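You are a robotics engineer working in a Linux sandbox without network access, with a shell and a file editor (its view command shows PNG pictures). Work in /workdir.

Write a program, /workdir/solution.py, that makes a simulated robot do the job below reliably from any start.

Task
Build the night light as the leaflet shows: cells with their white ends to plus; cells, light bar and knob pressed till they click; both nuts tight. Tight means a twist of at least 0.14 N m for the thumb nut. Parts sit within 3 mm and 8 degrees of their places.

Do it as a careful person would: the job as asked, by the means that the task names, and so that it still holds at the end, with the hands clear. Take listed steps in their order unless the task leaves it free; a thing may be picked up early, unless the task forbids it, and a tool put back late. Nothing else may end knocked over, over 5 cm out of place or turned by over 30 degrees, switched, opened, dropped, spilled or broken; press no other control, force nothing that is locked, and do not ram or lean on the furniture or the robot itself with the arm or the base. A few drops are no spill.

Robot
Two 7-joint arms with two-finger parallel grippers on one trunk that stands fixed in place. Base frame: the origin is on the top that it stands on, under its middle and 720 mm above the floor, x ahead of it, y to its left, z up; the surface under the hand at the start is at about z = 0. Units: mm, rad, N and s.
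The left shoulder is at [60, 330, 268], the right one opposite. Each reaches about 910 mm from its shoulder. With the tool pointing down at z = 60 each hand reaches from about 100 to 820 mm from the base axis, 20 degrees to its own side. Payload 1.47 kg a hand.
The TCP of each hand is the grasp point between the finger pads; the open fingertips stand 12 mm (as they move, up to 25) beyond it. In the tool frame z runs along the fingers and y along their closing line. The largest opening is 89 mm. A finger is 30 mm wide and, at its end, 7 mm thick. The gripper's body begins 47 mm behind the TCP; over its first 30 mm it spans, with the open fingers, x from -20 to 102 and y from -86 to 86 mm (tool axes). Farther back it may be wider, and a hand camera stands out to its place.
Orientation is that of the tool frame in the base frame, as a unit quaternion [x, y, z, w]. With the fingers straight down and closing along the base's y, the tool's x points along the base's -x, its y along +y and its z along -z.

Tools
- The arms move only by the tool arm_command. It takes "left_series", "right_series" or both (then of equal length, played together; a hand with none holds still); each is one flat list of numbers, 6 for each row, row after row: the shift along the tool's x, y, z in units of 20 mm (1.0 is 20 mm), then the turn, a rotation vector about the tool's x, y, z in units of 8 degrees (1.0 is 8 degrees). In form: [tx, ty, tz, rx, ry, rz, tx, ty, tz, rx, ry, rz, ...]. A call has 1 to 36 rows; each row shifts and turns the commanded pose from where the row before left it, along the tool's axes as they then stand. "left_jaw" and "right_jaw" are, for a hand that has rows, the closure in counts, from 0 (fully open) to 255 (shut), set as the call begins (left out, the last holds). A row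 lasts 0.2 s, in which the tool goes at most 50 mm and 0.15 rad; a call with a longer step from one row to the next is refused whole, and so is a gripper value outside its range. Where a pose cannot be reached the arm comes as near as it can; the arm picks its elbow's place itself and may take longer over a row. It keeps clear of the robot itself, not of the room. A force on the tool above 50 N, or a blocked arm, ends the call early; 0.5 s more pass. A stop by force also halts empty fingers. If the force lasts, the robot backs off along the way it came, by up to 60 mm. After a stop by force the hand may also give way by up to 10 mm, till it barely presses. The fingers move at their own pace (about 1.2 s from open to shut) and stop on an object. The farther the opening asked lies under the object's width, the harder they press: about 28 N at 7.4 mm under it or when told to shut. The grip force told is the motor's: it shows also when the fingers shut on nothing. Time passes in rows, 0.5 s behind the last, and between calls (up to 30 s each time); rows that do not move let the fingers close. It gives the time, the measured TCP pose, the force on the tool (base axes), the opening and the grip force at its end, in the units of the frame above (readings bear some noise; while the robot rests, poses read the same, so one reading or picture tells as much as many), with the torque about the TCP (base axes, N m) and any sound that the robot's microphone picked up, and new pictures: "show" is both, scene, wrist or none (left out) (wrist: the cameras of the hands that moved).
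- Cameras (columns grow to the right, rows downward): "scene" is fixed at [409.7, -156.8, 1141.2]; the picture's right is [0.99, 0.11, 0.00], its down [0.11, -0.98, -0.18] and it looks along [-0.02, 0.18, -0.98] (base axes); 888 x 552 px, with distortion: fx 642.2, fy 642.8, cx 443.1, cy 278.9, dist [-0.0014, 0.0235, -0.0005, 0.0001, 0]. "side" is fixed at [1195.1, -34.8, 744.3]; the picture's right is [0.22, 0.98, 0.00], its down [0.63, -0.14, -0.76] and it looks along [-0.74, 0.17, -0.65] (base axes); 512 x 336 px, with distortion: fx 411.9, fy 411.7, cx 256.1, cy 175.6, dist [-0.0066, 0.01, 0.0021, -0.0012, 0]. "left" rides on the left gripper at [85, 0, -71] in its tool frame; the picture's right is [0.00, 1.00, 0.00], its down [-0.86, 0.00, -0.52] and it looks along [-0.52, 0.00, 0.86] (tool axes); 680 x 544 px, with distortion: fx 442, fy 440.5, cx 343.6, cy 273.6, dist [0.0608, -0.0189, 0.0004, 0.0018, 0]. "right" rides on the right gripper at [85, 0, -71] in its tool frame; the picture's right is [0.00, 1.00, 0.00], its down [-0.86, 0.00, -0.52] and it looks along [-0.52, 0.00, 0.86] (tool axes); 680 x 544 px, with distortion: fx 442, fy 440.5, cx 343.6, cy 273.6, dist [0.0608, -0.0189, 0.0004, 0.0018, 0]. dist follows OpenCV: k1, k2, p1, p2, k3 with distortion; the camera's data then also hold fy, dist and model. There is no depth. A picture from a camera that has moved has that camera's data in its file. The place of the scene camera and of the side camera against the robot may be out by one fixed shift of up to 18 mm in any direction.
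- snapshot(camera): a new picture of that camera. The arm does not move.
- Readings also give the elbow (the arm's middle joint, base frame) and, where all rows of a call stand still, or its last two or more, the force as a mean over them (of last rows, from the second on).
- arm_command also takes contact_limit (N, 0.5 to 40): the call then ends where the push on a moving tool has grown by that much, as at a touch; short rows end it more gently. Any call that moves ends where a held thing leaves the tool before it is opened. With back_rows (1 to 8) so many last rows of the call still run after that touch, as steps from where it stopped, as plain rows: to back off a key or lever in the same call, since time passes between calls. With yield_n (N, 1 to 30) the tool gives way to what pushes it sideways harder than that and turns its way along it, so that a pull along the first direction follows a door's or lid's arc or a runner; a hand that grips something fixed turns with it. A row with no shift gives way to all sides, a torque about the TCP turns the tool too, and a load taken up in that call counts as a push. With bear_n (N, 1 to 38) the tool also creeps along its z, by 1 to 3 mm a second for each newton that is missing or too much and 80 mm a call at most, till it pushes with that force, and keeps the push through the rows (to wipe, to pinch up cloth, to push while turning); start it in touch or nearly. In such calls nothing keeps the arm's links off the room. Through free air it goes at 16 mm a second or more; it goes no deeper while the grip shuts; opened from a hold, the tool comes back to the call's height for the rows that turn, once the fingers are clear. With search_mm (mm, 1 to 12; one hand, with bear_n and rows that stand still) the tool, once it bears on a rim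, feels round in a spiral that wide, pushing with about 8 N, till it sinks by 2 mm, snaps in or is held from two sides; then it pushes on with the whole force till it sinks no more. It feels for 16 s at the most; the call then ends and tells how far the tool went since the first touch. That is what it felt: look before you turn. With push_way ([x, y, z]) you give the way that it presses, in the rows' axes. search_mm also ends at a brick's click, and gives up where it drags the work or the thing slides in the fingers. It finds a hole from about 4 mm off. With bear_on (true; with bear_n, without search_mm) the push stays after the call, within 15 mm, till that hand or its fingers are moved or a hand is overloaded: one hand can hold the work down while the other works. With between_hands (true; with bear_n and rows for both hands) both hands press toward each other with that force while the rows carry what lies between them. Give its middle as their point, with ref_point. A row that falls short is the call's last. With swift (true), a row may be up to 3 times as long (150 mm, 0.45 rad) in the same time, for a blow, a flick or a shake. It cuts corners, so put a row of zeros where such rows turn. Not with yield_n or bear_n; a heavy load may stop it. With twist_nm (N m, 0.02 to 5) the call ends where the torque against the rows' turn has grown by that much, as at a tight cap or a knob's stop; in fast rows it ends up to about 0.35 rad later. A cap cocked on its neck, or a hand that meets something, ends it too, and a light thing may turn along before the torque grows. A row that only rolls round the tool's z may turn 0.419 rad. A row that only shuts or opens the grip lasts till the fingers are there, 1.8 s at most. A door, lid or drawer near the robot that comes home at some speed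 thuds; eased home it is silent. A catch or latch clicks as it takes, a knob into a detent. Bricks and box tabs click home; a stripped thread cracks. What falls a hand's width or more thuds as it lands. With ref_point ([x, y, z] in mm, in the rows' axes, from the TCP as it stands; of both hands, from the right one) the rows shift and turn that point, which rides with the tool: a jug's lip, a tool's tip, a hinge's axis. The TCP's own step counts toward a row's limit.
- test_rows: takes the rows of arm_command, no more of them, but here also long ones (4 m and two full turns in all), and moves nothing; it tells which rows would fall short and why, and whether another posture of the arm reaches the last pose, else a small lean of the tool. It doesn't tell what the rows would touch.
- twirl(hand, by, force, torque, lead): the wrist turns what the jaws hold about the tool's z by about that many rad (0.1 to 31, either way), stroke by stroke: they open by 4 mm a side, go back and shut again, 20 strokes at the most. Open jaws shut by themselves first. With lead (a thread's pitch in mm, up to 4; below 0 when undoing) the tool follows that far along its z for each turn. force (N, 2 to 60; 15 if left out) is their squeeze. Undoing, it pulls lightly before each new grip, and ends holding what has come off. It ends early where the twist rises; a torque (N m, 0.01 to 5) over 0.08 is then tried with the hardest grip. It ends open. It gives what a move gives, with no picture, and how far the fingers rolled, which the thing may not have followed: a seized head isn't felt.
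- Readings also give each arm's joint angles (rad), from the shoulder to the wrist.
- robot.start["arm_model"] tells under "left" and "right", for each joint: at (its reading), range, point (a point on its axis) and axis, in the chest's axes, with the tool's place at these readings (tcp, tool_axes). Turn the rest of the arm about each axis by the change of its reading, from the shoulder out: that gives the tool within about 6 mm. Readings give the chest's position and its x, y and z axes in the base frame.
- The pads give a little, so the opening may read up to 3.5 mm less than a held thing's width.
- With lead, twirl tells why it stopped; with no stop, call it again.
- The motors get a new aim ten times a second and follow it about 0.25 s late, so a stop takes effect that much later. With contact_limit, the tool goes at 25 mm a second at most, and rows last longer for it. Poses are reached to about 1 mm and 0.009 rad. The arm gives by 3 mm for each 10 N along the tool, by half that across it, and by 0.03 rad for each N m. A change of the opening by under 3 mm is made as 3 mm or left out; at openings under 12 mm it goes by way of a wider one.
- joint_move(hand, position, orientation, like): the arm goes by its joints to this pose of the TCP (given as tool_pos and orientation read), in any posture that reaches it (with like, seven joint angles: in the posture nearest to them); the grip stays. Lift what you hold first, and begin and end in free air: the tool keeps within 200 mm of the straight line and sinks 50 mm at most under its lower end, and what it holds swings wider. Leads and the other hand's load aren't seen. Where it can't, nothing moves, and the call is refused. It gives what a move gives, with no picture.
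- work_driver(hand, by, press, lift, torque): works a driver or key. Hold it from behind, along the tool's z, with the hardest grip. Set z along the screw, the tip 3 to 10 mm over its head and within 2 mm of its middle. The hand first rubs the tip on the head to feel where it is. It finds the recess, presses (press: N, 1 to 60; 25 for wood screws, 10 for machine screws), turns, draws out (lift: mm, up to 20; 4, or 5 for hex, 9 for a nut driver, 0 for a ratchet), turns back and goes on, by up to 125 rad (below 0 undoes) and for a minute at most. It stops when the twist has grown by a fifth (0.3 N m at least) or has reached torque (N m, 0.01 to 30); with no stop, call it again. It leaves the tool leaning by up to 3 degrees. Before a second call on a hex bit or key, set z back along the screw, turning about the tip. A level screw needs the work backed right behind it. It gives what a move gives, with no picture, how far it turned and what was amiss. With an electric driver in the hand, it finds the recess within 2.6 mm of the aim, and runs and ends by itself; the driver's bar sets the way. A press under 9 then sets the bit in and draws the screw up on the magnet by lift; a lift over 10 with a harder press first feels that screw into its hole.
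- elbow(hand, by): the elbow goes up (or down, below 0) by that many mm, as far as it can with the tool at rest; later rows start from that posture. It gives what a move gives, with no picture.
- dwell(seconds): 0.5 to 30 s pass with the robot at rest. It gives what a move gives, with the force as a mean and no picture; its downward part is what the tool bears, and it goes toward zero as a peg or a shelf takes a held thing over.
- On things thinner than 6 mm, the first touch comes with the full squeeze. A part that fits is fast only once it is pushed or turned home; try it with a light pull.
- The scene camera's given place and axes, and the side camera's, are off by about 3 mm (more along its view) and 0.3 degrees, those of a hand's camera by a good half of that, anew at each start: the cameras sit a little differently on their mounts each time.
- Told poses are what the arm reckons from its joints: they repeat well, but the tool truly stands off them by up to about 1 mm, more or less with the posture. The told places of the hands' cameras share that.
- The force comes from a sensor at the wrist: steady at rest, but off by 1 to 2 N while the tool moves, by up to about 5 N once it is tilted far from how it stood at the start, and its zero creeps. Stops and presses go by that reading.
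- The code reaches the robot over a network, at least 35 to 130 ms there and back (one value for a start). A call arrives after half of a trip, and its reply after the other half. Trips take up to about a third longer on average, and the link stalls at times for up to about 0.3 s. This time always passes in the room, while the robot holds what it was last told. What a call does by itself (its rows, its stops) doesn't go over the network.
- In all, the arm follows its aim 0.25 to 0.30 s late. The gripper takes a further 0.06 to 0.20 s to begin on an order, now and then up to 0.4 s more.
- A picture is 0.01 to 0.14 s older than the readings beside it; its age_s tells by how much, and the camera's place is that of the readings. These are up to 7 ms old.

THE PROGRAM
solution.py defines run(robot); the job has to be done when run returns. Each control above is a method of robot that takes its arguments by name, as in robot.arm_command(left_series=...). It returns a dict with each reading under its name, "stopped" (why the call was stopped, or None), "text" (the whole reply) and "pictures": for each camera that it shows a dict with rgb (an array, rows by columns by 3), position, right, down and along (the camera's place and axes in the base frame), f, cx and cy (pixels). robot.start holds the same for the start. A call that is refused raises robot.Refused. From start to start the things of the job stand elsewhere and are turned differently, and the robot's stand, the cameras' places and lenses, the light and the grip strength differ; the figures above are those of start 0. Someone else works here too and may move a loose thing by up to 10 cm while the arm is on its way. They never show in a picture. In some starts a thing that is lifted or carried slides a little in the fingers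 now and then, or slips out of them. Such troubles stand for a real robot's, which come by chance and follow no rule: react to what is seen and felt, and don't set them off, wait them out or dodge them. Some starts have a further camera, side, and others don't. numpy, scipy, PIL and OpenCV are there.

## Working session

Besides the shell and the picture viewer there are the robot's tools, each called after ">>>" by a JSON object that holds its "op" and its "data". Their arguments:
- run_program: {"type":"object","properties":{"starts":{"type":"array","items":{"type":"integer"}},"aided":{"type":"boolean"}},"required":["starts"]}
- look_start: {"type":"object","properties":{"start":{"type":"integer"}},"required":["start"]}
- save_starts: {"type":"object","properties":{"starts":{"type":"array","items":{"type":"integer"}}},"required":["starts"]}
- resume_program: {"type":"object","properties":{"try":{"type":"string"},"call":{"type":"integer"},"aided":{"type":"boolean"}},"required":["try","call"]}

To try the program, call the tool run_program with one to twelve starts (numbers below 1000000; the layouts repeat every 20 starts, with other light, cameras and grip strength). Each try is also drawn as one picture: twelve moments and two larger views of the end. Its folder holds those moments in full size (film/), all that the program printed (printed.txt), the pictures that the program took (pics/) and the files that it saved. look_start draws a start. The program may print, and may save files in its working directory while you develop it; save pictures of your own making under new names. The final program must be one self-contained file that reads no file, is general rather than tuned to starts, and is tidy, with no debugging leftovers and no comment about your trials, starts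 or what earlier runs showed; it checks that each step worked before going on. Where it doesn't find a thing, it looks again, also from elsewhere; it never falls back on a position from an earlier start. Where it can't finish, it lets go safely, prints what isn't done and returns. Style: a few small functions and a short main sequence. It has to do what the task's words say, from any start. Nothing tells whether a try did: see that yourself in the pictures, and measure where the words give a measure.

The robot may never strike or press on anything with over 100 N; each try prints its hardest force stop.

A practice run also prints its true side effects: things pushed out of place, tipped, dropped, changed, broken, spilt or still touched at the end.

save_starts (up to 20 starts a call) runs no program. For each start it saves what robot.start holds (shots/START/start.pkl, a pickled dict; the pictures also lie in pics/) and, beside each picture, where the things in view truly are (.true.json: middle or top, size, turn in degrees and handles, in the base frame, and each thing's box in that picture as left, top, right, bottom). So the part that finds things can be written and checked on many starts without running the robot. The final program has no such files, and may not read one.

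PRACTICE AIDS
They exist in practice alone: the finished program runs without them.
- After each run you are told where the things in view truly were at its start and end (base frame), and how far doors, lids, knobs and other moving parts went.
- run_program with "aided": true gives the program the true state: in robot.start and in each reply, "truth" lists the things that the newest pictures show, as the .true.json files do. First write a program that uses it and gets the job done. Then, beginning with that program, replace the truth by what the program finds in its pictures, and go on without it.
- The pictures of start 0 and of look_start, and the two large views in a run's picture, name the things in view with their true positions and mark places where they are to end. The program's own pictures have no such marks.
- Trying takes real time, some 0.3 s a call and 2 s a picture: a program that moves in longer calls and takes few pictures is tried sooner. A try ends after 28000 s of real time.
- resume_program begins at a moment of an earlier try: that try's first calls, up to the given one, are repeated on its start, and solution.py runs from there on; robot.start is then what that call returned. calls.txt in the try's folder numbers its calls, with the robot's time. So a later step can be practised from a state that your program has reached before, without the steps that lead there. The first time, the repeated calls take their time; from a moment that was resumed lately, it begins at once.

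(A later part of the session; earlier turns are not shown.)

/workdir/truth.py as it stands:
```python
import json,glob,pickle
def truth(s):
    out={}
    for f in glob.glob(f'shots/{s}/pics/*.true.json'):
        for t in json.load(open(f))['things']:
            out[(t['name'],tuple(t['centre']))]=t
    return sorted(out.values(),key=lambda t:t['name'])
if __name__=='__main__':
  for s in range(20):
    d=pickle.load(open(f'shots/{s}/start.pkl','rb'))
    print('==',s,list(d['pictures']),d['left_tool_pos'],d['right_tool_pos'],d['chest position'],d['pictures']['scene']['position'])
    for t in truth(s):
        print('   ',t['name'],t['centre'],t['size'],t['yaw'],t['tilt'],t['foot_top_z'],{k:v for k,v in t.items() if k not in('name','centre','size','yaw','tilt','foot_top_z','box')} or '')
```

>>> {"op": "run_program", "data": {"starts": [200,201,202,203,204,205,206,207,208,209,210,211]}}

```text
start 200: the program ran to its end; ended at 132 s after 60 calls; force stops 0; side effects: none; picture: runs/033_start200/film.png
truly, at the start (base frame, mm): slotted cover middle [314.0, 89.0, 29.0], turned 39.0 degrees; forest panel middle [627.0, 89.0, 38.0], turned 46.0 degrees; mountain panel middle [579.0, 161.0, 52.0], turned 45.0 degrees; sun panel middle [641.0, 285.0, 8.0], turned 71.0 degrees; battery cell middle [170.0, -201.0, 7.0], turned -79.0 degrees; battery cell middle [520.0, -135.0, 7.0], turned -138.0 degrees; light bar middle [291.0, -244.0, 18.0], turned -121.0 degrees; thumb nut middle [209.0, -131.0, 29.0], turned 45.0 degrees; thumb nut middle [255.0, -85.0, 29.0], turned 45.0 degrees; dimmer knob middle [154.0, -62.0, 18.0], turned 86.0 degrees; night light base middle [438.0, -14.0, 39.0], turned 45.0 degrees; night light kit board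 middle [417.0, 7.0, 14.0], turned 45.0 degrees
truly, at the end (base frame, mm): slotted cover middle [314.0, 89.0, 29.0], turned 39.0 degrees; forest panel middle [629.0, 93.0, 38.0], turned 45.0 degrees; mountain panel middle [579.0, 161.0, 52.0], turned 45.0 degrees; sun panel middle [617.0, 285.0, 8.0], turned 77.0 degrees; battery cell middle [170.0, -201.0, 7.0], turned -79.0 degrees; battery cell middle [520.0, -135.0, 7.0], turned -138.0 degrees; light bar middle [291.0, -244.0, 18.0], turned -121.0 degrees; thumb nut middle [209.0, -131.0, 29.0], turned 45.0 degrees; thumb nut middle [255.0, -85.0, 29.0], turned 45.0 degrees; dimmer knob middle [154.0, -62.0, 18.0], turned 86.0 degrees
the base was not found; not done: cell, cell, light bar, cover, thumb nut, thumb nut, knob, forest panel, mountain panel, sun panel

start 201: the program ran to its end; ended at 1115 s after 587 calls; force stops 0; side effects: none; picture: runs/033_start201/film.png
truly, at the start (base frame, mm): slotted cover middle [413.0, 87.0, 29.0], turned -100.0 degrees; forest panel middle [580.0, 305.0, 38.0], turned 90.0 degrees; mountain panel middle [495.0, 305.0, 52.0], turned 90.0 degrees; sun panel middle [408.0, 305.0, 68.0], turned 90.0 degrees; battery cell middle [477.0, -242.0, 7.0], turned 126.0 degrees; battery cell middle [529.0, -143.0, 17.0], turned 178.0 degrees; light bar middle [551.0, -51.0, 21.0], turned 162.0 degrees; thumb nut middle [440.0, -145.0, 29.0], turned 90.0 degrees; thumb nut middle [440.0, -80.0, 29.0], turned 90.0 degrees; dimmer knob middle [331.0, -103.0, 18.0], turned 8.0 degrees; night light kit board middle [490.0, 100.0, 14.0], turned 90.0 degrees; night light base middle [520.0, 100.0, 39.0], turned 90.0 degrees; night light leaflet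 middle [172.0, -12.0, 133.0], turned 94.0 degrees
truly, at the end (base frame, mm): slotted cover middle [499.0, 100.0, 39.0], turned -90.0 degrees; forest panel middle [513.0, 100.0, 77.0], turned 90.0 degrees; mountain panel middle [499.0, 100.0, 91.0], turned 90.0 degrees; sun panel middle [484.0, 101.0, 108.0], turned 90.0 degrees; battery cell middle [498.0, 70.0, 31.0], turned 90.0 degrees; battery cell middle [499.0, 129.0, 31.0], turned 90.0 degrees; light bar middle [499.0, 100.0, 40.0], turned -90.0 degrees; thumb nut middle [498.0, 16.0, 65.0], turned 108.0 degrees; thumb nut middle [499.0, 184.0, 65.0], turned 109.0 degrees; dimmer knob middle [547.0, 99.0, 31.0], turned 72.0 degrees

start 202: the program ran to its end; ended at 1200 s after 597 calls; force stops 0; side effects: none; picture: runs/033_start202/film.png
truly, at the start (base frame, mm): slotted cover middle [359.0, 115.0, 29.0], turned -123.0 degrees; forest panel middle [626.0, 88.0, 38.0], turned 45.0 degrees; mountain panel middle [566.0, 148.0, 52.0], turned 45.0 degrees; sun panel middle [505.0, 210.0, 68.0], turned 45.0 degrees; battery cell middle [194.0, -252.0, 7.0], turned -152.0 degrees; battery cell middle [83.0, -167.0, 7.0], turned 137.0 degrees; light bar middle [329.0, -254.0, 20.0], turned -11.0 degrees; thumb nut middle [209.0, -131.0, 29.0], turned 45.0 degrees; thumb nut middle [255.0, -85.0, 29.0], turned 45.0 degrees; dimmer knob middle [425.0, -226.0, 12.0], turned -166.0 degrees; night light base middle [438.0, -14.0, 39.0], turned 45.0 degrees; night light kit board middle [417.0, 7.0, 14.0], turned 45.0 degrees; night light leaflet middle [257.0, 278.0, 133.0], turned 44.0 degrees
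truly, at the end (base frame, mm): slotted cover middle [426.0, 5.0, 39.0], turned -136.0 degrees; forest panel middle [437.0, -5.0, 77.0], turned 44.0 degrees; mountain panel middle [426.0, 6.0, 91.0], turned 44.0 degrees; sun panel middle [416.0, 16.0, 108.0], turned 44.0 degrees; battery cell middle [447.0, 25.0, 31.0], turned 44.0 degrees; battery cell middle [405.0, -16.0, 31.0], turned 45.0 degrees; light bar middle [426.0, 5.0, 40.0], turned 44.0 degrees; thumb nut middle [366.0, -53.0, 65.0], turned 52.0 degrees; thumb nut middle [487.0, 63.0, 65.0], turned 68.0 degrees; dimmer knob middle [460.0, -29.0, 31.0], turned 12.0 degrees; night light leaflet middle [257.0, 278.0, 133.0], turned 44.0 degrees

start 203: the program ran to its end; ended at 1118 s after 584 calls; force stops 0; side effects: none; picture: runs/033_start203/film.png
truly, at the start (base frame, mm): slotted cover middle [343.0, 81.0, 29.0], turned 45.0 degrees; forest panel middle [626.0, 88.0, 38.0], turned 45.0 degrees; mountain panel middle [566.0, 148.0, 52.0], turned 45.0 degrees; sun panel middle [505.0, 210.0, 68.0], turned 45.0 degrees; battery cell middle [177.0, -214.0, 7.0], turned 84.0 degrees; battery cell middle [161.0, -85.0, 17.0], turned -24.0 degrees; light bar middle [311.0, -249.0, 20.0], turned -137.0 degrees; thumb nut middle [209.0, -131.0, 29.0], turned 45.0 degrees; thumb nut middle [255.0, -85.0, 29.0], turned 45.0 degrees; dimmer knob middle [496.0, -132.0, 18.0], turned -64.0 degrees; night light leaflet middle [255.0, 277.0, 133.0], turned 42.0 degrees; night light base middle [438.0, -14.0, 39.0], turned 45.0 degrees; night light kit board middle [417.0, 7.0, 14.0], turned 45.0 degrees
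truly, at the end (base frame, mm): slotted cover middle [425.0, 2.0, 39.0], turned 44.0 degrees; forest panel middle [436.0, -9.0, 77.0], turned 44.0 degrees; mountain panel middle [426.0, 2.0, 91.0], turned 44.0 degrees; sun panel middle [415.0, 12.0, 108.0], turned 44.0 degrees; battery cell middle [404.0, -20.0, 31.0], turned 44.0 degrees; battery cell middle [446.0, 22.0, 31.0], turned 44.0 degrees; light bar middle [425.0, 1.0, 40.0], turned 44.0 degrees; thumb nut middle [486.0, 60.0, 65.0], turned 84.0 degrees; thumb nut middle [365.0, -57.0, 65.0], turned 68.0 degrees; dimmer knob middle [459.0, -33.0, 31.0], turned -89.0 degrees; night light leaflet middle [255.0, 277.0, 133.0], turned 42.0 degrees

start 204: the program ran to its end; ended at 1182 s after 611 calls; force stops 0; side effects: none; picture: runs/033_start204/film.png
truly, at the start (base frame, mm): slotted cover middle [347.0, 105.0, 29.0], turned -138.0 degrees; forest panel middle [626.0, 88.0, 38.0], turned 45.0 degrees; mountain panel middle [566.0, 148.0, 52.0], turned 45.0 degrees; sun panel middle [505.0, 210.0, 68.0], turned 45.0 degrees; battery cell middle [167.0, -295.0, 7.0], turned 137.0 degrees; battery cell middle [167.0, -179.0, 14.0], turned -131.0 degrees; light bar middle [373.0, -149.0, 18.0], turned -57.0 degrees; thumb nut middle [209.0, -131.0, 29.0], turned 45.0 degrees; thumb nut middle [255.0, -85.0, 29.0], turned 45.0 degrees; dimmer knob middle [246.0, 17.0, 18.0], turned 43.0 degrees; night light base middle [438.0, -14.0, 39.0], turned 45.0 degrees; night light kit board middle [417.0, 7.0, 14.0], turned 45.0 degrees; night light leaflet middle [271.0, 297.0, 133.0], turned 46.0 degrees
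truly, at the end (base frame, mm): slotted cover middle [426.0, 3.0, 39.0], turned -135.0 degrees; forest panel middle [437.0, -8.0, 77.0], turned 45.0 degrees; mountain panel middle [426.0, 3.0, 91.0], turned 45.0 degrees; sun panel middle [415.0, 14.0, 108.0], turned 45.0 degrees; battery cell middle [405.0, -18.0, 31.0], turned 45.0 degrees; battery cell middle [447.0, 24.0, 31.0], turned 45.0 degrees; light bar middle [426.0, 3.0, 40.0], turned 45.0 degrees; thumb nut middle [486.0, 62.0, 65.0], turned 83.0 degrees; thumb nut middle [366.0, -56.0, 65.0], turned 49.0 degrees; dimmer knob middle [460.0, -31.0, 31.0], turned 52.0 degrees; night light leaflet middle [271.0, 297.0, 133.0], turned 46.0 degrees

start 205: the program ran to its end; ended at 1272 s after 667 calls; force stops 0; side effects: none; picture: runs/033_start205/film.png
truly, at the start (base frame, mm): slotted cover middle [367.0, 35.0, 29.0], turned 106.0 degrees; forest panel middle [580.0, 205.0, 38.0], turned 90.0 degrees; mountain panel middle [495.0, 205.0, 52.0], turned 90.0 degrees; sun panel middle [410.0, 205.0, 68.0], turned 90.0 degrees; battery cell middle [527.0, -338.0, 7.0], turned -25.0 degrees; battery cell middle [380.0, -164.0, 17.0], turned -35.0 degrees; light bar middle [535.0, -162.0, 19.0], turned -169.0 degrees; thumb nut middle [440.0, -245.0, 29.0], turned 90.0 degrees; thumb nut middle [440.0, -180.0, 29.0], turned 90.0 degrees; dimmer knob middle [663.0, -213.0, 11.0], turned -98.0 degrees; night light leaflet middle [181.0, -31.0, 133.0], turned 94.0 degrees; night light base middle [520.0, 0.0, 39.0], turned 90.0 degrees; night light kit board middle [490.0, 0.0, 14.0], turned 90.0 degrees
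truly, at the end (base frame, mm): slotted cover middle [500.0, 3.0, 39.0], turned 89.0 degrees; forest panel middle [515.0, 3.0, 77.0], turned 89.0 degrees; mountain panel middle [500.0, 4.0, 91.0], turned 89.0 degrees; sun panel middle [482.0, 4.0, 108.0], turned 89.0 degrees; battery cell middle [499.0, -27.0, 31.0], turned 90.0 degrees; battery cell middle [500.0, 32.0, 31.0], turned 89.0 degrees; light bar middle [500.0, 3.0, 40.0], turned 89.0 degrees; thumb nut middle [501.0, 87.0, 65.0], turned 115.0 degrees; thumb nut middle [498.0, -81.0, 65.0], turned 90.0 degrees; dimmer knob middle [548.0, 2.0, 31.0], turned -88.0 degrees
the cell was not caught
the forest panel slipped out of the fingers

start 206: the program ran to its end; ended at 1227 s after 636 calls; force stops 0; side effects: none; picture: runs/033_start206/film.png
truly, at the start (base frame, mm): slotted cover middle [385.0, 100.0, 29.0], turned 90.0 degrees; forest panel middle [580.0, 305.0, 38.0], turned 90.0 degrees; mountain panel middle [495.0, 305.0, 52.0], turned 90.0 degrees; sun panel middle [408.0, 305.0, 68.0], turned 90.0 degrees; battery cell middle [529.0, -153.0, 17.0], turned 86.0 degrees; battery cell middle [612.0, -181.0, 17.0], turned 10.0 degrees; light bar middle [590.0, -105.0, 20.0], turned 90.0 degrees; thumb nut middle [440.0, -145.0, 29.0], turned 90.0 degrees; thumb nut middle [440.0, -80.0, 29.0], turned 90.0 degrees; dimmer knob middle [440.0, -211.0, 8.0], turned -132.0 degrees; night light leaflet middle [196.0, 67.0, 133.0], turned 88.0 degrees; night light kit board middle [490.0, 100.0, 14.0], turned 90.0 degrees; night light base middle [520.0, 100.0, 39.0], turned 90.0 degrees
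truly, at the end (base frame, mm): slotted cover middle [500.0, 99.0, 39.0], turned 90.0 degrees; forest panel middle [515.0, 99.0, 77.0], turned 90.0 degrees; mountain panel middle [500.0, 99.0, 91.0], turned 90.0 degrees; sun panel middle [485.0, 99.0, 108.0], turned 91.0 degrees; battery cell middle [500.0, 127.0, 31.0], turned 90.0 degrees; battery cell middle [501.0, 68.0, 31.0], turned 90.0 degrees; light bar middle [500.0, 98.0, 40.0], turned 90.0 degrees; thumb nut middle [500.0, 182.0, 65.0], turned 122.0 degrees; thumb nut middle [501.0, 14.0, 65.0], turned 96.0 degrees; dimmer knob middle [548.0, 98.0, 31.0], turned -52.0 degrees

start 207: the program ran to its end; ended at 1264 s after 687 calls; force stops 0; side effects: none; picture: runs/033_start207/film.png
truly, at the start (base frame, mm): slotted cover middle [374.0, -31.0, 29.0], turned 68.0 degrees; forest panel middle [580.0, 205.0, 38.0], turned 90.0 degrees; mountain panel middle [495.0, 205.0, 52.0], turned 90.0 degrees; sun panel middle [408.0, 205.0, 68.0], turned 90.0 degrees; battery cell middle [468.0, -343.0, 7.0], turned -154.0 degrees; battery cell middle [365.0, -216.0, 17.0], turned -77.0 degrees; light bar middle [613.0, -155.0, 18.0], turned -86.0 degrees; thumb nut middle [440.0, -245.0, 29.0], turned 90.0 degrees; thumb nut middle [440.0, -180.0, 29.0], turned 90.0 degrees; dimmer knob middle [553.0, -208.0, 18.0], turned -80.0 degrees; night light leaflet middle [176.0, -37.0, 133.0], turned 89.0 degrees; night light kit board middle [490.0, 0.0, 14.0], turned 90.0 degrees; night light base middle [520.0, 0.0, 39.0], turned 90.0 degrees
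truly, at the end (base frame, mm): slotted cover middle [502.0, 0.0, 39.0], turned 90.0 degrees; forest panel middle [517.0, -1.0, 77.0], turned 90.0 degrees; mountain panel middle [502.0, -1.0, 91.0], turned 90.0 degrees; sun panel middle [487.0, -1.0, 108.0], turned 90.0 degrees; battery cell middle [501.0, -31.0, 31.0], turned 89.0 degrees; battery cell middle [502.0, 28.0, 31.0], turned 89.0 degrees; light bar middle [502.0, -1.0, 40.0], turned -91.0 degrees; thumb nut middle [501.0, -85.0, 65.0], turned 103.0 degrees; thumb nut middle [503.0, 83.0, 65.0], turned 105.0 degrees; dimmer knob middle [550.0, -2.0, 31.0], turned -60.0 degrees
there is no free spot

start 208: the program ran to its end; ended at 1254 s after 663 calls; force stops 0; side effects: none; picture: runs/033_start208/film.png
truly, at the start (base frame, mm): slotted cover middle [385.0, 100.0, 29.0], turned 90.0 degrees; forest panel middle [580.0, 305.0, 38.0], turned 90.0 degrees; mountain panel middle [495.0, 305.0, 52.0], turned 90.0 degrees; sun panel middle [408.0, 305.0, 68.0], turned 90.0 degrees; battery cell middle [527.0, -157.0, 17.0], turned 111.0 degrees; battery cell middle [352.0, -101.0, 17.0], turned 140.0 degrees; light bar middle [644.0, 115.0, 17.0], turned 93.0 degrees; thumb nut middle [440.0, -145.0, 29.0], turned 90.0 degrees; thumb nut middle [440.0, -80.0, 29.0], turned 90.0 degrees; dimmer knob middle [316.0, 193.0, 11.0], turned -91.0 degrees; night light leaflet middle [171.0, 5.0, 133.0], turned 92.0 degrees; night light kit board middle [490.0, 100.0, 14.0], turned 90.0 degrees; night light base middle [520.0, 100.0, 39.0], turned 90.0 degrees
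truly, at the end (base frame, mm): slotted cover middle [498.0, 103.0, 39.0], turned 89.0 degrees; forest panel middle [513.0, 103.0, 77.0], turned 89.0 degrees; mountain panel middle [498.0, 103.0, 91.0], turned 89.0 degrees; sun panel middle [482.0, 104.0, 108.0], turned 89.0 degrees; battery cell middle [497.0, 73.0, 31.0], turned 89.0 degrees; battery cell middle [498.0, 132.0, 31.0], turned 89.0 degrees; light bar middle [498.0, 103.0, 40.0], turned -91.0 degrees; thumb nut middle [500.0, 187.0, 65.0], turned 125.0 degrees; thumb nut middle [496.0, 19.0, 65.0], turned 98.0 degrees; dimmer knob middle [546.0, 102.0, 31.0], turned 70.0 degrees

start 209: the program ran to its end; ended at 1410 s after 745 calls; force stops 0; side effects: none; picture: runs/033_start209/film.png
truly, at the start (base frame, mm): slotted cover middle [385.0, 0.0, 29.0], turned 90.0 degrees; forest panel middle [580.0, 205.0, 38.0], turned 90.0 degrees; mountain panel middle [495.0, 205.0, 52.0], turned 90.0 degrees; sun panel middle [408.0, 205.0, 68.0], turned 90.0 degrees; battery cell middle [479.0, -324.0, 7.0], turned -148.0 degrees; battery cell middle [381.0, -307.0, 15.0], turned 98.0 degrees; light bar middle [627.0, -160.0, 17.0], turned -78.0 degrees; thumb nut middle [440.0, -245.0, 29.0], turned 90.0 degrees; thumb nut middle [440.0, -180.0, 29.0], turned 90.0 degrees; dimmer knob middle [567.0, -272.0, 18.0], turned 157.0 degrees; night light base middle [520.0, 0.0, 39.0], turned 90.0 degrees; night light kit board middle [490.0, 0.0, 14.0], turned 90.0 degrees; night light leaflet middle [204.0, 33.0, 133.0], turned 87.0 degrees
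truly, at the end (base frame, mm): slotted cover middle [503.0, 2.0, 39.0], turned 90.0 degrees; forest panel middle [518.0, 2.0, 77.0], turned 90.0 degrees; mountain panel middle [503.0, 2.0, 91.0], turned 90.0 degrees; sun panel middle [488.0, 2.0, 108.0], turned 89.0 degrees; battery cell middle [502.0, -29.0, 31.0], turned 90.0 degrees; battery cell middle [502.0, 30.0, 31.0], turned 89.0 degrees; light bar middle [502.0, 1.0, 40.0], turned -90.0 degrees; thumb nut middle [502.0, -83.0, 65.0], turned 94.0 degrees; thumb nut middle [503.0, 85.0, 65.0], turned 108.0 degrees; dimmer knob middle [550.0, 1.0, 31.0], turned 90.0 degrees
the cell slipped out of the fingers
the cover is not where it was
the sun panel slipped out of the fingers

start 210: the program ran to its end; ended at 1201 s after 615 calls; force stops 0; side effects: none; picture: runs/033_start210/film.png
truly, at the start (base frame, mm): slotted cover middle [540.0, -64.0, 29.0], turned -126.0 degrees; forest panel middle [661.0, 124.0, 38.0], turned 45.0 degrees; mountain panel middle [601.0, 184.0, 52.0], turned 45.0 degrees; sun panel middle [540.0, 245.0, 68.0], turned 45.0 degrees; battery cell middle [256.0, -174.0, 17.0], turned 23.0 degrees; battery cell middle [323.0, 188.0, 7.0], turned 70.0 degrees; light bar middle [442.0, -169.0, 17.0], turned 145.0 degrees; thumb nut middle [244.0, -95.0, 29.0], turned 45.0 degrees; thumb nut middle [290.0, -49.0, 29.0], turned 45.0 degrees; dimmer knob middle [375.0, 34.0, 18.0], turned -96.0 degrees; night light base middle [474.0, 21.0, 39.0], turned 45.0 degrees; night light kit board middle [453.0, 42.0, 14.0], turned 45.0 degrees; night light leaflet middle [213.0, 234.0, 133.0], turned 47.0 degrees
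truly, at the end (base frame, mm): slotted cover middle [458.0, 31.0, 39.0], turned -136.0 degrees; forest panel middle [468.0, 21.0, 77.0], turned 45.0 degrees; mountain panel middle [458.0, 31.0, 91.0], turned 45.0 degrees; sun panel middle [447.0, 42.0, 108.0], turned 44.0 degrees; battery cell middle [478.0, 52.0, 31.0], turned 44.0 degrees; battery cell middle [436.0, 10.0, 31.0], turned 45.0 degrees; light bar middle [457.0, 31.0, 40.0], turned -135.0 degrees; thumb nut middle [517.0, 90.0, 65.0], turned 36.0 degrees; thumb nut middle [398.0, -28.0, 65.0], turned 32.0 degrees; dimmer knob middle [491.0, -3.0, 31.0], turned 102.0 degrees; night light leaflet middle [213.0, 234.0, 133.0], turned 47.0 degrees

start 211: the program ran to its end; ended at 1211 s after 614 calls; force stops 0; side effects: none; picture: runs/033_start211/film.png
truly, at the start (base frame, mm): slotted cover middle [385.0, 100.0, 29.0], turned 90.0 degrees; forest panel middle [580.0, 305.0, 38.0], turned 90.0 degrees; mountain panel middle [495.0, 305.0, 52.0], turned 90.0 degrees; sun panel middle [409.0, 305.0, 68.0], turned 90.0 degrees; battery cell middle [487.0, -215.0, 7.0], turned 176.0 degrees; battery cell middle [573.0, -111.0, 17.0], turned -116.0 degrees; light bar middle [638.0, -187.0, 12.0], turned -178.0 degrees; thumb nut middle [440.0, -145.0, 29.0], turned 90.0 degrees; thumb nut middle [440.0, -80.0, 29.0], turned 90.0 degrees; dimmer knob middle [378.0, -215.0, 8.0], turned -162.0 degrees; night light kit board middle [490.0, 100.0, 14.0], turned 90.0 degrees; night light base middle [520.0, 100.0, 39.0], turned 90.0 degrees; night light leaflet middle [195.0, 58.0, 133.0], turned 91.0 degrees
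truly, at the end (base frame, mm): slotted cover middle [496.0, 101.0, 39.0], turned 88.0 degrees; forest panel middle [511.0, 100.0, 77.0], turned 88.0 degrees; mountain panel middle [497.0, 101.0, 91.0], turned 88.0 degrees; sun panel middle [482.0, 102.0, 108.0], turned 88.0 degrees; battery cell middle [496.0, 71.0, 31.0], turned 88.0 degrees; battery cell middle [498.0, 130.0, 31.0], turned 88.0 degrees; light bar middle [497.0, 101.0, 40.0], turned 88.0 degrees; thumb nut middle [500.0, 185.0, 65.0], turned 117.0 degrees; thumb nut middle [494.0, 17.0, 65.0], turned 90.0 degrees; dimmer knob middle [545.0, 99.0, 31.0], turned -76.0 degrees
```

View /workdir/runs/033_start200/film.png

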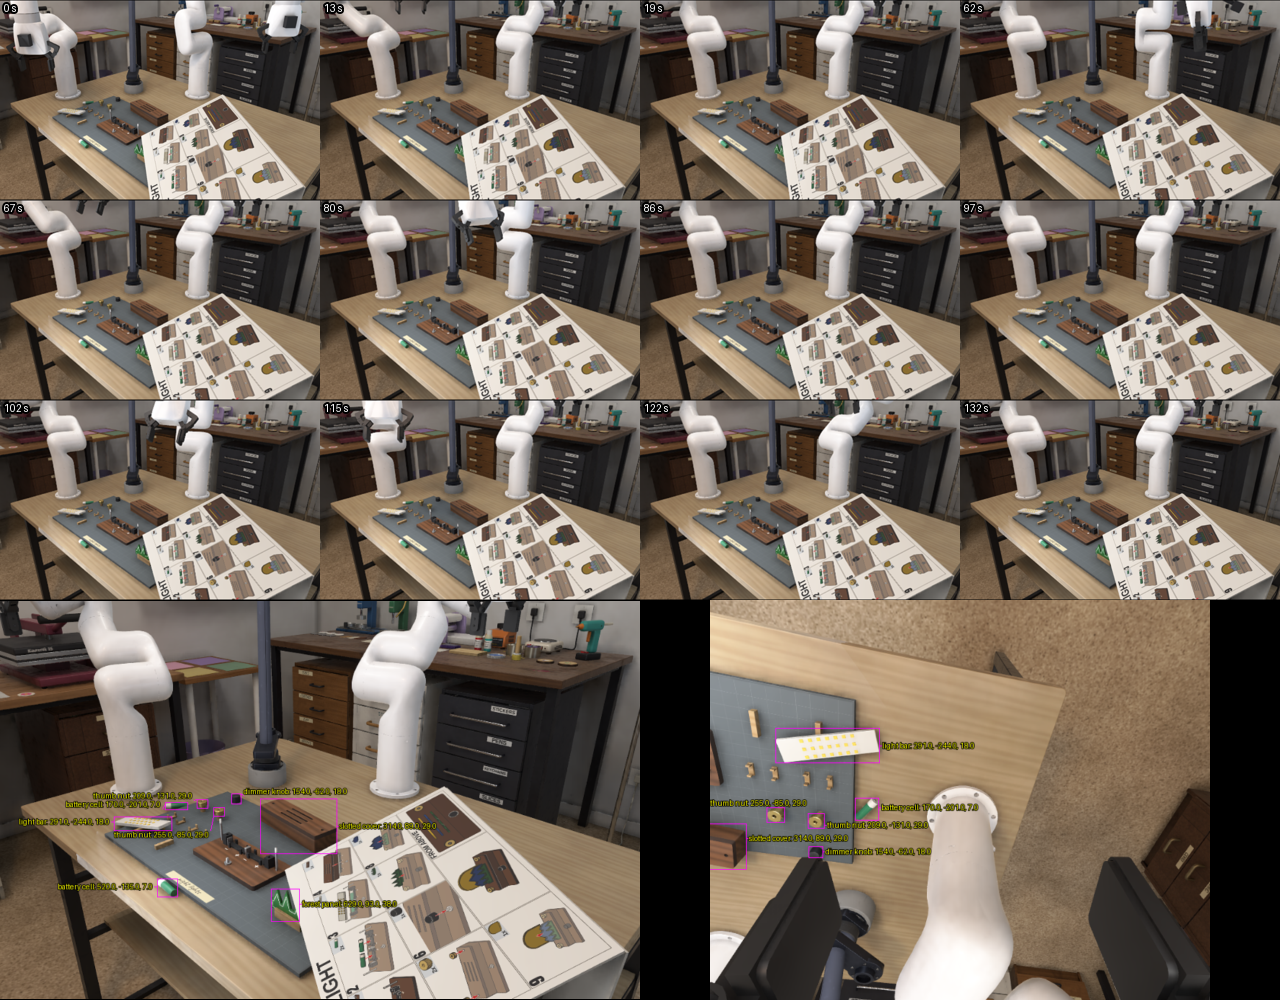

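```bash
cd /workdir; cp solution.py dev/final_033.py; ls runs/033_start200 runs/033_start200/pics | head -60; cat runs/033_start200/printed.txt; ls shots/0 shots/20 shots/0/pics; python truth.py 0 2>/dev/null | head -30
```

```text
runs/033_start200:
calls.txt
film
film.png
pics
printed.txt
solution.py

runs/033_start200/pics:
000_left.json
000_left.png
000_right.json
000_right.png
000_scene.json
000_scene.png
000_side.json
000_side.png
009_right.json
009_right.png
011_right.json
011_right.png
016_left.json
016_left.png
018_left.json
018_left.png
021_left.json
021_left.png
023_left.json
023_left.png
030_right.json
030_right.png
032_right.json
032_right.png
037_left.json
037_left.png
040_left.json
040_left.png
045_right.json
045_right.png
048_right.json
048_right.png
053_left.json
053_left.png
056_left.json
056_left.png
062_right.json
062_right.png
065_right.json
065_right.png
071_left.json
071_left.png
073_left.json
073_left.png
the base was not found; not done: cell, cell, light bar, cover, thumb nut, thumb nut, knob, forest panel, mountain panel, sun panel
shots/0:
pics
start.pkl

shots/0/pics:
000_left.json
000_left.png
000_left.true.json
000_right.json
000_right.png
000_right.true.json
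000_scene.json
000_scene.png
000_scene.true.json
000_side.json
000_side.png
000_side.true.json

shots/20:
pics
start.pkl
== 0 ['scene', 'right', 'left', 'side'] [390.4, 556.1, 315.5] [380.1, -264.1, 325.7] [0.0, -0.2, 268.1] [ 409.7 -156.8 1141.2]
    battery cell [170.0, -201.0, 7.0] [49.0, 14.0, 14.0] -79.0 0 [0.0, 14.0] 
    battery cell [520.0, -135.0, 7.0] [49.0, 14.0, 14.0] -138.0 18 [-2.0, 16.0] 
    dimmer knob [154.0, -62.0, 18.0] [22.0, 21.0, 16.0] 86.0 0 [10.0, 26.0] 
    forest panel [627.0, 89.0, 38.0] [100.0, 4.0, 56.0] 46.0 1 [10.0, 66.0] 
    light bar [291.0, -244.0, 18.0] [140.0, 36.0, 14.0] -121.0 10 [-2.0, 37.0] 
    mountain panel [579.0, 161.0, 52.0] [100.0, 4.0, 83.0] 45.0 0 [10.0, 94.0] 
    night light base [438.0, -14.0, 39.0] [190.0, 94.0, 58.0] 45.0 0 [10.0, 68.0] 
    night light kit board [417.0, 7.0, 14.0] [600.0, 320.0, 27.0] 45.0 0 [0.0, 27.0] 
    slotted cover [314.0, 89.0, 29.0] [190.0, 58.0, 38.0] 39.0 0 [10.0, 48.0] 
    sun panel [641.0, 285.0, 8.0] [100.0, 4.0, 116.0] 71.0 90 [0.0, 16.0] 
    thumb nut [209.0, -131.0, 29.0] [22.0, 21.0, 14.0] 45.0 0 [22.0, 36.0] 
    thumb nut [255.0, -85.0, 29.0] [22.0, 21.0, 14.0] 45.0 0 [22.0, 36.0] 
== 1 ['scene', 'right', 'left', 'side'] [418.9, 196.9, 258.5] [376.2, -109.5, 340.2] [-0.1, 0.0, 268.0] [1047.2  610.3  394. ]
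    battery cell [477.0, -242.0, 7.0] [49.0, 14.0, 14.0] 126.0 18 [-2.0, 16.0] 
    battery cell [529.0, -143.0, 17.0] [49.0, 14.0, 14.0] 178.0 0 [10.0, 24.0] 
    dimmer knob [331.0, -103.0, 18.0] [22.0, 21.0, 16.0] 8.0 0 [10.0, 26.0] 
    forest panel [580.0, 305.0, 38.0] [100.0, 4.0, 56.0] 90.0 0 [10.0, 66.0] 
    light bar [551.0, -51.0, 21.0] [140.0, 36.0, 14.0] 162.0 1 [13.0, 29.0] 
    mountain panel [495.0, 305.0, 52.0] [100.0, 4.0, 83.0] 90.0 0 [10.0, 94.0] 
    night light base [520.0, 100.0, 39.0] [190.0, 94.0, 58.0] 90.0 0 [10.0, 68.0] 
    night light kit board [490.0, 100.0, 14.0] [600.0, 320.0, 27.0] 90.0 0 [0.0, 27.0] 
    night light leaflet [172.0, -12.0, 133.0] [420.0, 193.0, 265.0] 94.0 0 [0.0, 265.0] 
    slotted cover [413.0, 87.0, 29.0] [190.0, 58.0, 38.0] -100.0 0 [10.0, 48.0] 
    sun panel [408.0, 305.0, 68.0] [100.0, 4.0, 116.0] 90.0 1 [10.0, 127.0] 
    thumb nut [440.0, -145.0, 29.0] [22.0, 21.0, 14.0] 90.0 0 [22.0, 36.0] 
    thumb nut [440.0, -80.0, 29.0] [22.0, 21.0, 14.0] 90.0 0 [22.0, 36.0] 
== 2 ['scene', 'right', 'left', 'side'] [443.1, 135.0, 273.4] [550.1, -331.0, 273.8] [0.0, 0.2, 267.9] [1180.9  296.3  367.8]
    battery cell [194.0, -252.0, 7.0] [49.0, 14.0, 14.0] -152.0 0 [0.0, 14.0] 
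    battery cell [83.0, -167.0, 7.0] [49.0, 14.0, 14.0] 137.0 107 [-2.0, 16.0] 
```

```bash
cd /workdir; python - <<'EOF'
from PIL import Image
ids=['009_right','011_right','016_left','018_left','021_left','023_left']
W=Image.new('RGB',(680*3,544*2))
for i,n in enumerate(ids): W.paste(Image.open(f'runs/033_start200/pics/{n}.png'),(680*(i%3),544*(i//3)))
W.resize((1530,816)).save('v/a.png')
EOF
cat dev/fake.py; cat dev/off.py | head -70
```

```text
"""kinematic dry run of the planner on true layouts"""
from off import *
import pickle
KN={'board':BOARD,'leaflet':LEAFLET,'light base':BASE,'cover':COVER,'bar':BAR,'cell':CELL,'knob':KNOB,'nut':NUT,**{k.name:k for k in PANELS}}
def true_things(s):
    out=[]
    for t in truths(s):
        k=[v for n,v in KN.items() if n in t['name']][0]; yaw=np.radians(t['yaw']); F=pose(turn=(0,0,yaw))
        if k is BAR and t['tilt']>20: F=F@pose(turn=(np.radians(t['tilt']),0,0))
        if k is KNOB and t['tilt']>20: F=F@pose(turn=(np.radians(t['tilt']),0,0))
        if not any(o.kind is k and norm(o.middle-t['centre'])<5 for o in out): out.append(Thing(k,moved(F,t['centre']-apply(F,k.middle))))
    return out
class Rb:
    def __init__(s,n): s.start=pickle.load(open(f'/workdir/shots/{n%20}/start.pkl','rb'))
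def swing(a,q,g): a.joints=q; a.tool=a.aim=g; N[0]+=1
def move(a,g,*x,**k):
    q=a.solve(g,a.joints)
    if q is not None: a.joints=q
    a.tool=a.aim=g
N=[0]; Arm.swing=swing; Arm.move=move
def look(a):
    class V: frame=a.tool@CAMERA
    return V
Arm.grip=lambda a,g:setattr(a,"gap",g); Arm.look=look; Arm.calibrate=lambda a,v:None
def bench_for(s):
    b=Bench(Rb(s))
    for a in b.arms: a.move(raised(a.tool,380-a.tool[2,3]))
    b.survey(); b.things.pop(); b.things+=true_things(s); b.base=(b.loose(BASE) or [None])[0]; b.board=(b.loose(BOARD) or [0])[0]; return b
def bench_at(r,call):
    s=int(r.split('start')[1]); b=Bench(Rb(s))
    for a in b.arms: a.move(raised(a.tool,380-a.tool[2,3]))
    b.survey(); b.park(); V=pickle.load(open(rundir(r)+'/views.pkl','rb')); d=[v for v in V if v['call']>call][0]
    b.things=[Thing(KINDS[n],F) for n,F in d['things'] if n in KINDS]; b.base=[t for t in b.things if t.kind.name=='base'][0]; b.board=b.loose(BOARD)[0]; return b
def show(p,t): return f"{p.cost:.1f} "+(f"{p.arm.side[0]} gap {p.gap:.0f} at {p.grip[:3,3].round()} z {p.grip[:3,2].round(2)} world {(t.frame@p.take_turn@p.grip)[:3,2].round(2)}" if p.arm else '')
if __name__=='__main__':
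  for s in map(int,sys.argv[1:]):
    b=bench_for(s); out=[]; t0=time.time()
    if not b.base: continue
    b.look_at(b.base,b.look_at(b.base,[]))
    for kind,place in STEPS:
        try:
            anchor=b.base; th=max(b.loose(kind),key=lambda t:t.middle[2]); b.look_at(th,b.look_at(th,[]))
            if kind in (KNOB,NUT): th.frame=levelled(th.frame,kind.middle,2)
            for _ in range(2):
                H=HANDLING[kind]; plan,det=plan_grip(b,th,H.grips,anchor.frame@pose(place)),plan_grip(b,th,H.grips+H.spare); direct=plan.cost<det.cost+5
                if not direct: plan=det
                if not plan.arm: raise Trouble('no grip')
                arm=plan.arm; T=th.frame@plan.take_turn@plan.grip
                arm.gap=plan.gap; b.travel(arm,T@pose((0,0,-45))); arm.gap=plan.width; arm.held=th; arm.grasp=inv(plan.grip); b.things.remove(th); arm.move(T@pose((0,0,-50)))
                out.append(f"{kind.name[:3]}{'' if direct else '>'}:{arm.side[0]}{plan.cost:.0f}"+(f"({plan.gap:.0f}/{plan.grip[0,3]:.0f}/{180-np.degrees(lean_of(T)):.0f})" if plan.cost>2.5 else ''))
                if direct: break
                G=free_spot(b,arm); b.travel(arm,raised(G,35)); F=G@arm.grasp; out.append(f'[lean {np.degrees(lean_of(F)):.0f}]'); arm.held=None; arm.move(G@pose((0,0,-55)))
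                th=Thing(kind,pose((*apply(F,kind.middle)[:2],10),(0,0,np.arctan2(F[1,0],F[0,0])))); b.things.append(th)
            G=anchor.frame@pose(place)@plan.put_turn@plan.grip
            b.travel(arm,raised(G,HANDLING[kind].entry+14)); arm.held=None; arm.move(raised(G,60))
        except Trouble as e: out.append(f'{kind.name[:3]}:**{e}**'); b.things.remove(th) if th in b.things else 0
        for a in b.arms: a.held=None
        th=Thing(kind,anchor.frame@pose(place)); b.things.append(th); b.build_in(th)
    print(s,' '.join(out),f'{time.time()-t0:.0f}s',N[0],flush=True); N[0]=0
"""offline helpers: load the program's pieces and the saved pictures"""
import sys,json,glob,re,time,os
sys.path.insert(0,'/workdir')
exec(compile(''.join(open(f).read() for f in sorted(glob.glob('/workdir/src/*.py'))),'all','exec'),globals())
from mont import mont
CAM=np.eye(4); s_=0.517; c_=np.sqrt(1-s_**2)
CAM[:3,:3]=np.column_stack([(0,1,0),(-c_,0,-s_),(-s_,0,c_)]); CAM[:3,3]=(85,0,-70.5)
def rundir(r): return glob.glob(f'/workdir/runs/{r:03d}_*')[0] if isinstance(r,int) else '/workdir/runs/'+r
def pic(r,name):
    d=rundir(r); j=json.load(open(f'{d}/pics/{name}.json')); j['rgb']=cv2.imread(f'{d}/pics/{name}.png')[:,:,::-1].copy(); return j
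def mkview(r,name,gap=89,shift=(0,0,0)):
    j=pic(r,name); F=np.eye(4); F[:3,:3]=Rotation.from_matrix(np.column_stack([j['right'],j['down'],j['along']])).as_matrix(); F[:3,3]=j['position']
    tool=F@inv(CAM); v=View(j,moved(F,tool[:3,:3]@shift),[Thing(hand_kind(gap),tool)]); v.name=name; v.tool=tool; return v
def shots(s):
    tags=[l.split('[')[0][5:].strip() for l in open(f'/workdir/runs/008_start{s}/printed.txt') if l.startswith('SHOT')]
    p=sorted(f.split('/')[-1][:-4] for f in glob.glob(f'/workdir/runs/008_start{s}/pics/*.png') if not f.split('/')[-1].startswith('000'))
    return list(zip(tags,p))
def truths(s):
    out={}
    for f in glob.glob(f'/workdir/shots/{s%20}/pics/*.true.json')+glob.glob(f'/workdir/shots/{s%20+20}/pics/*.true.json'):
        for t in json.load(open(f))['things']: out[(t['name'],tuple(t['centre']))]=t
    return list(out.values())
def draw(v,things,sc=1.5,gain=1.0,only=None):
    im=cv2.undistort(v.rgb[:,:,::-1],v.lens,v.distortion); im=cv2.convertScaleAbs(cv2.resize(im,None,fx=sc,fy=sc,interpolation=cv2.INTER_CUBIC),alpha=gain)
    for t in (only or things):
        i,p,n=outline(v,t,[o for o in list(things)+list(v.hand) if o is not t])
        for q in (v.project(p)[0]+.5)*sc-.5: cv2.circle(im,(int(round(q[0]*8)),int(round(q[1]*8))),6,(255,0,255),-1,cv2.LINE_AA,3)
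    return im
def yawd(F): return np.degrees(np.arctan2(F[1,0],F[0,0]))
def tilt_of(F): return np.degrees(np.arccos(np.clip(F[2,2],-1,1)))
STARTS=(41,42,45,46,48,50,51,54,55,57)
def calib(r,names):
    vs=[View(pic(r,n),CAM.copy(),[]) for n in names]
    F,s=fit(OPEN_FINGERS,np.eye(4),stiffness((3,3,3),(1e-5,)*3),vs,[],(5,4,3,2,1,.6))
    return -F[:3,3],s
def load(s):
    r=f'008_start{s}'; sh=shots(s); cal={c:calib(r,[p for t,p in sh[:6] if c in p]) for c in ('left','right')}
    return [(t,mkview(r,p,shift=cal[p[4:]][0])) for t,p in sh],cal
import pickle
KINDS={k.name:k for k in (BOARD,LEAFLET,BASE,COVER,BAR,CELL,KNOB,NUT,*PANELS,TABLE,STAND,UNSEEN,BERTH)}
KINDS['base/c']=COVERED_BASE
def rviews(r):
    out=[]
    names=sorted((f.split('/')[-1][:-4] for f in glob.glob(rundir(r)+'/pics/*.png') if '/000_' not in f),key=lambda n:int(n.split('_')[0]))
    for d,name in zip(pickle.load(open(rundir(r)+'/views.pkl','rb')),names):
        hand=[Thing(hand_kind(round(d['gap'])),d['tool'])]+([Thing(KINDS[d['held'][0]],d['tool']@d['held'][1])] if d['held'] else [])
        v=View(pic(r,name),d['frame'],hand); v.d=d; v.call=d['call']; v.things=[Thing(COVERED_BASE if n=='base' and not any(m in ('cell','light bar') for m,_ in d['things']) else KINDS[n],F) for n,F in d['things'] if n in KINDS and n!='unseen']; out.append(v)
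    for v in out:
        w=[w for w in out if w.d['side']==v.d['side']]
        if len(w)>2 and w.index(v)<2: v.frame=v.d['tool']@inv(w[-1].d['tool'])@w[-1].frame
    return out
def sheet_of(ims,cols,name='v/a.png'):
    h=max(i.shape[0] for i in ims); w=max(i.shape[1] for i in ims); ims=[cv2.copyMakeBorder(i,0,h-i.shape[0],0,w-i.shape[1],0) for i in ims]
    ims+=[np.zeros_like(ims[0])]*(-len(ims)%cols); cv2.imwrite('/workdir/'+name,np.vstack([np.hstack(ims[i:i+cols]) for i in range(0,len(ims),cols)]))
def crop(v,t,things,r=None,size=420,gain=1.0):
    p,d=v.project(t.middle); r=(r or t.kind.radius*1.5)*v.focus/d; sc=size/(2*r)
    im=cv2.undistort(v.rgb[:,:,::-1],v.lens,v.distortion); M=np.array([[sc,0,-(p[0]-r)*sc],[0,sc,-(p[1]-r)*sc]])
    im=cv2.convertScaleAbs(cv2.warpAffine(im,M,(size,size),flags=cv2.INTER_CUBIC),alpha=gain)
    i,P,n=outline(v,t,[o for o in list(things)+list(v.hand) if o is not t])
    for q in (v.project(P)[0]-p+r)*sc: cv2.circle(im,(int(round(q[0]*8)),int(round(q[1]*8))),10,(255,0,255),-1,cv2.LINE_AA,3)
    return im
```

View /workdir/v/a.png

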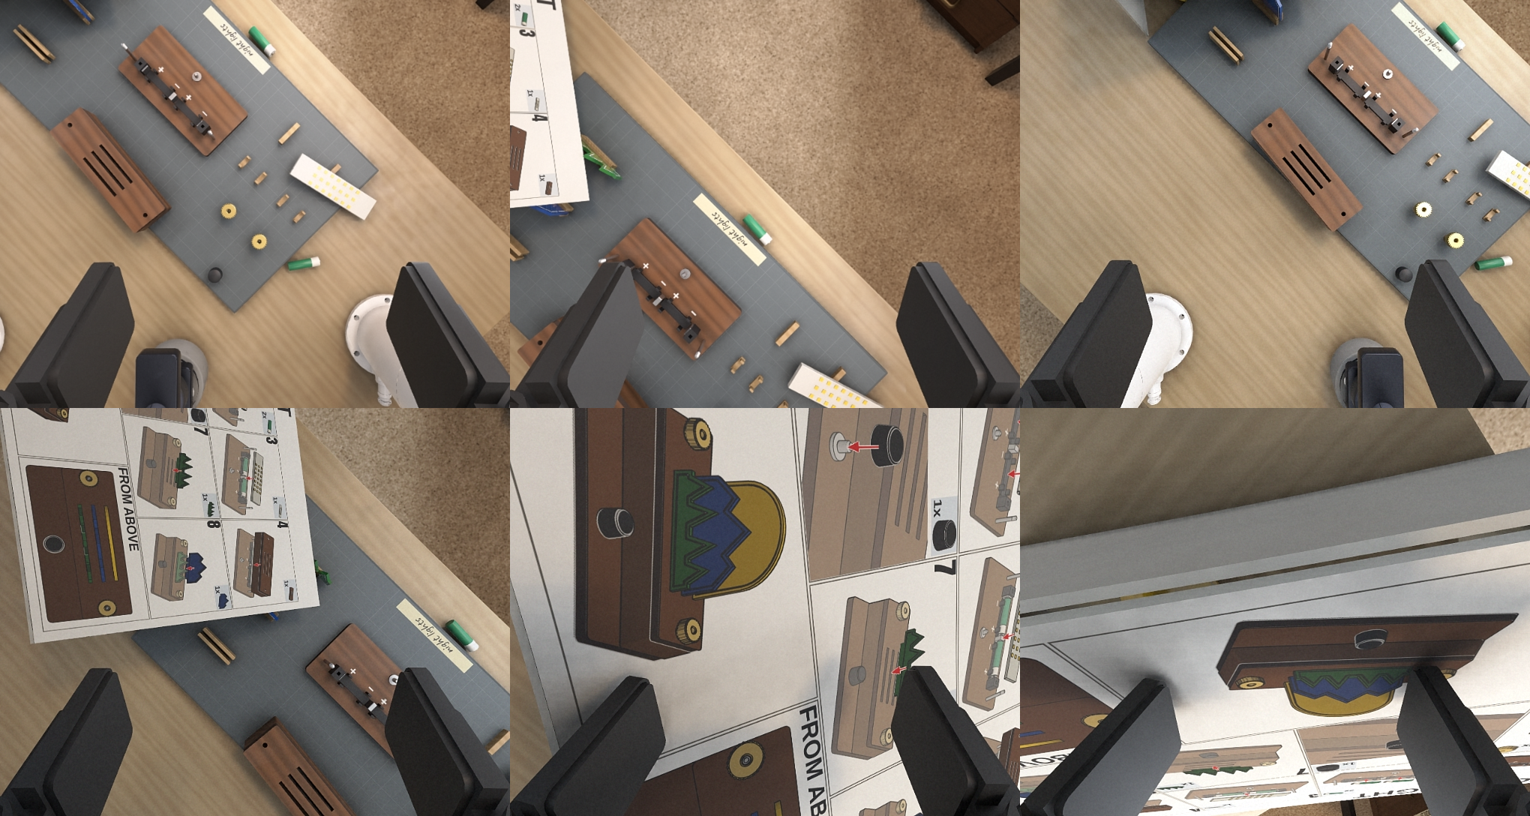

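View /workdir/start0/pics/000_scene.png

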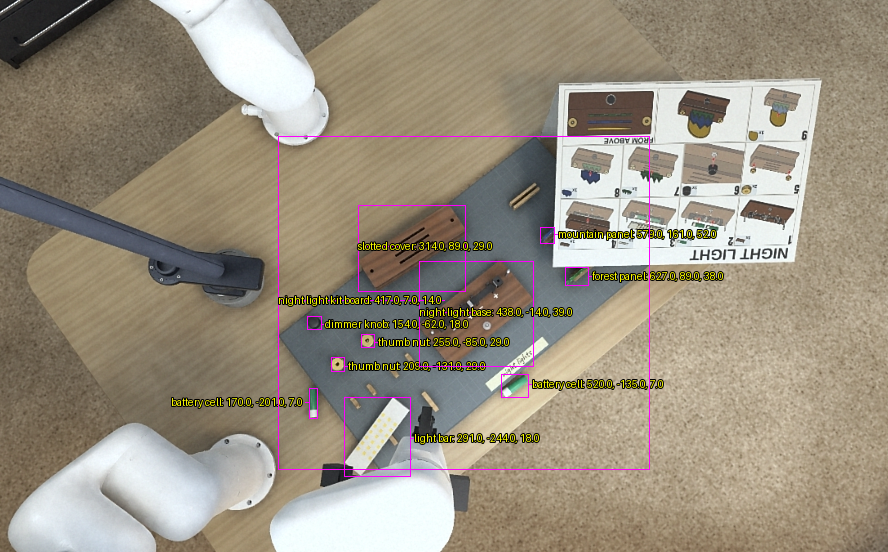

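```bash
cd /workdir; python - <<'EOF'
from PIL import Image
ids=['030_right','032_right','037_left','040_left','053_left','056_left','071_left','073_left']
W=Image.new('RGB',(680*3,544*3))
for i,n in enumerate(ids): W.paste(Image.open(f'runs/033_start200/pics/{n}.png'),(680*(i%3),544*(i//3)))
W.paste(Image.open('start0/pics/000_side.png').resize((680,446)),(1360,1088))
W.resize((1632,1306)).save('v/a.png')
ims=[Image.open(f) for f in ['runs/033_start200/pics/000_scene.png','runs/033_start200/pics/000_side.png','shots/20/pics/000_scene.png','runs/033_start200/pics/000_left.png']]
W=Image.new('RGB',(1600,1100))
for i,m in enumerate(ims): m.thumbnail((800,550)); W.paste(m,(800*(i%2),550*(i//2)))
W.save('v/b.png')
EOF
cat runs/033_start200/calls.txt | head -40 | cut -c1-220
```

```text
1 1.6 s arm_command
2 3.0 s arm_command
3 5.0 s joint_move
4 6.8 s joint_move
5 9.8 s joint_move
6 12.7 s joint_move
7 13.5 s arm_command
8 15.1 s joint_move
9 15.9 s arm_command
10 17.6 s joint_move
11 19.1 s joint_move
12 20.8 s joint_move
13 21.6 s arm_command
14 23.2 s joint_move
15 24.0 s arm_command
16 53.9 s joint_move
17 54.7 s arm_command
18 57.2 s joint_move
19 58.0 s arm_command
20 61.9 s joint_move
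21 63.3 s joint_move
22 64.7 s joint_move
23 67.5 s joint_move
24 69.0 s arm_command
25 70.8 s joint_move
26 71.5 s arm_command
27 72.9 s joint_move
28 74.3 s joint_move
29 76.2 s joint_move
30 77.8 s arm_command
31 80.2 s joint_move
32 81.7 s arm_command
33 85.1 s joint_move
34 86.3 s joint_move
35 88.1 s joint_move
36 88.9 s arm_command
37 91.4 s joint_move
38 93.0 s arm_command
39 94.5 s joint_move
40 96.7 s joint_move
```

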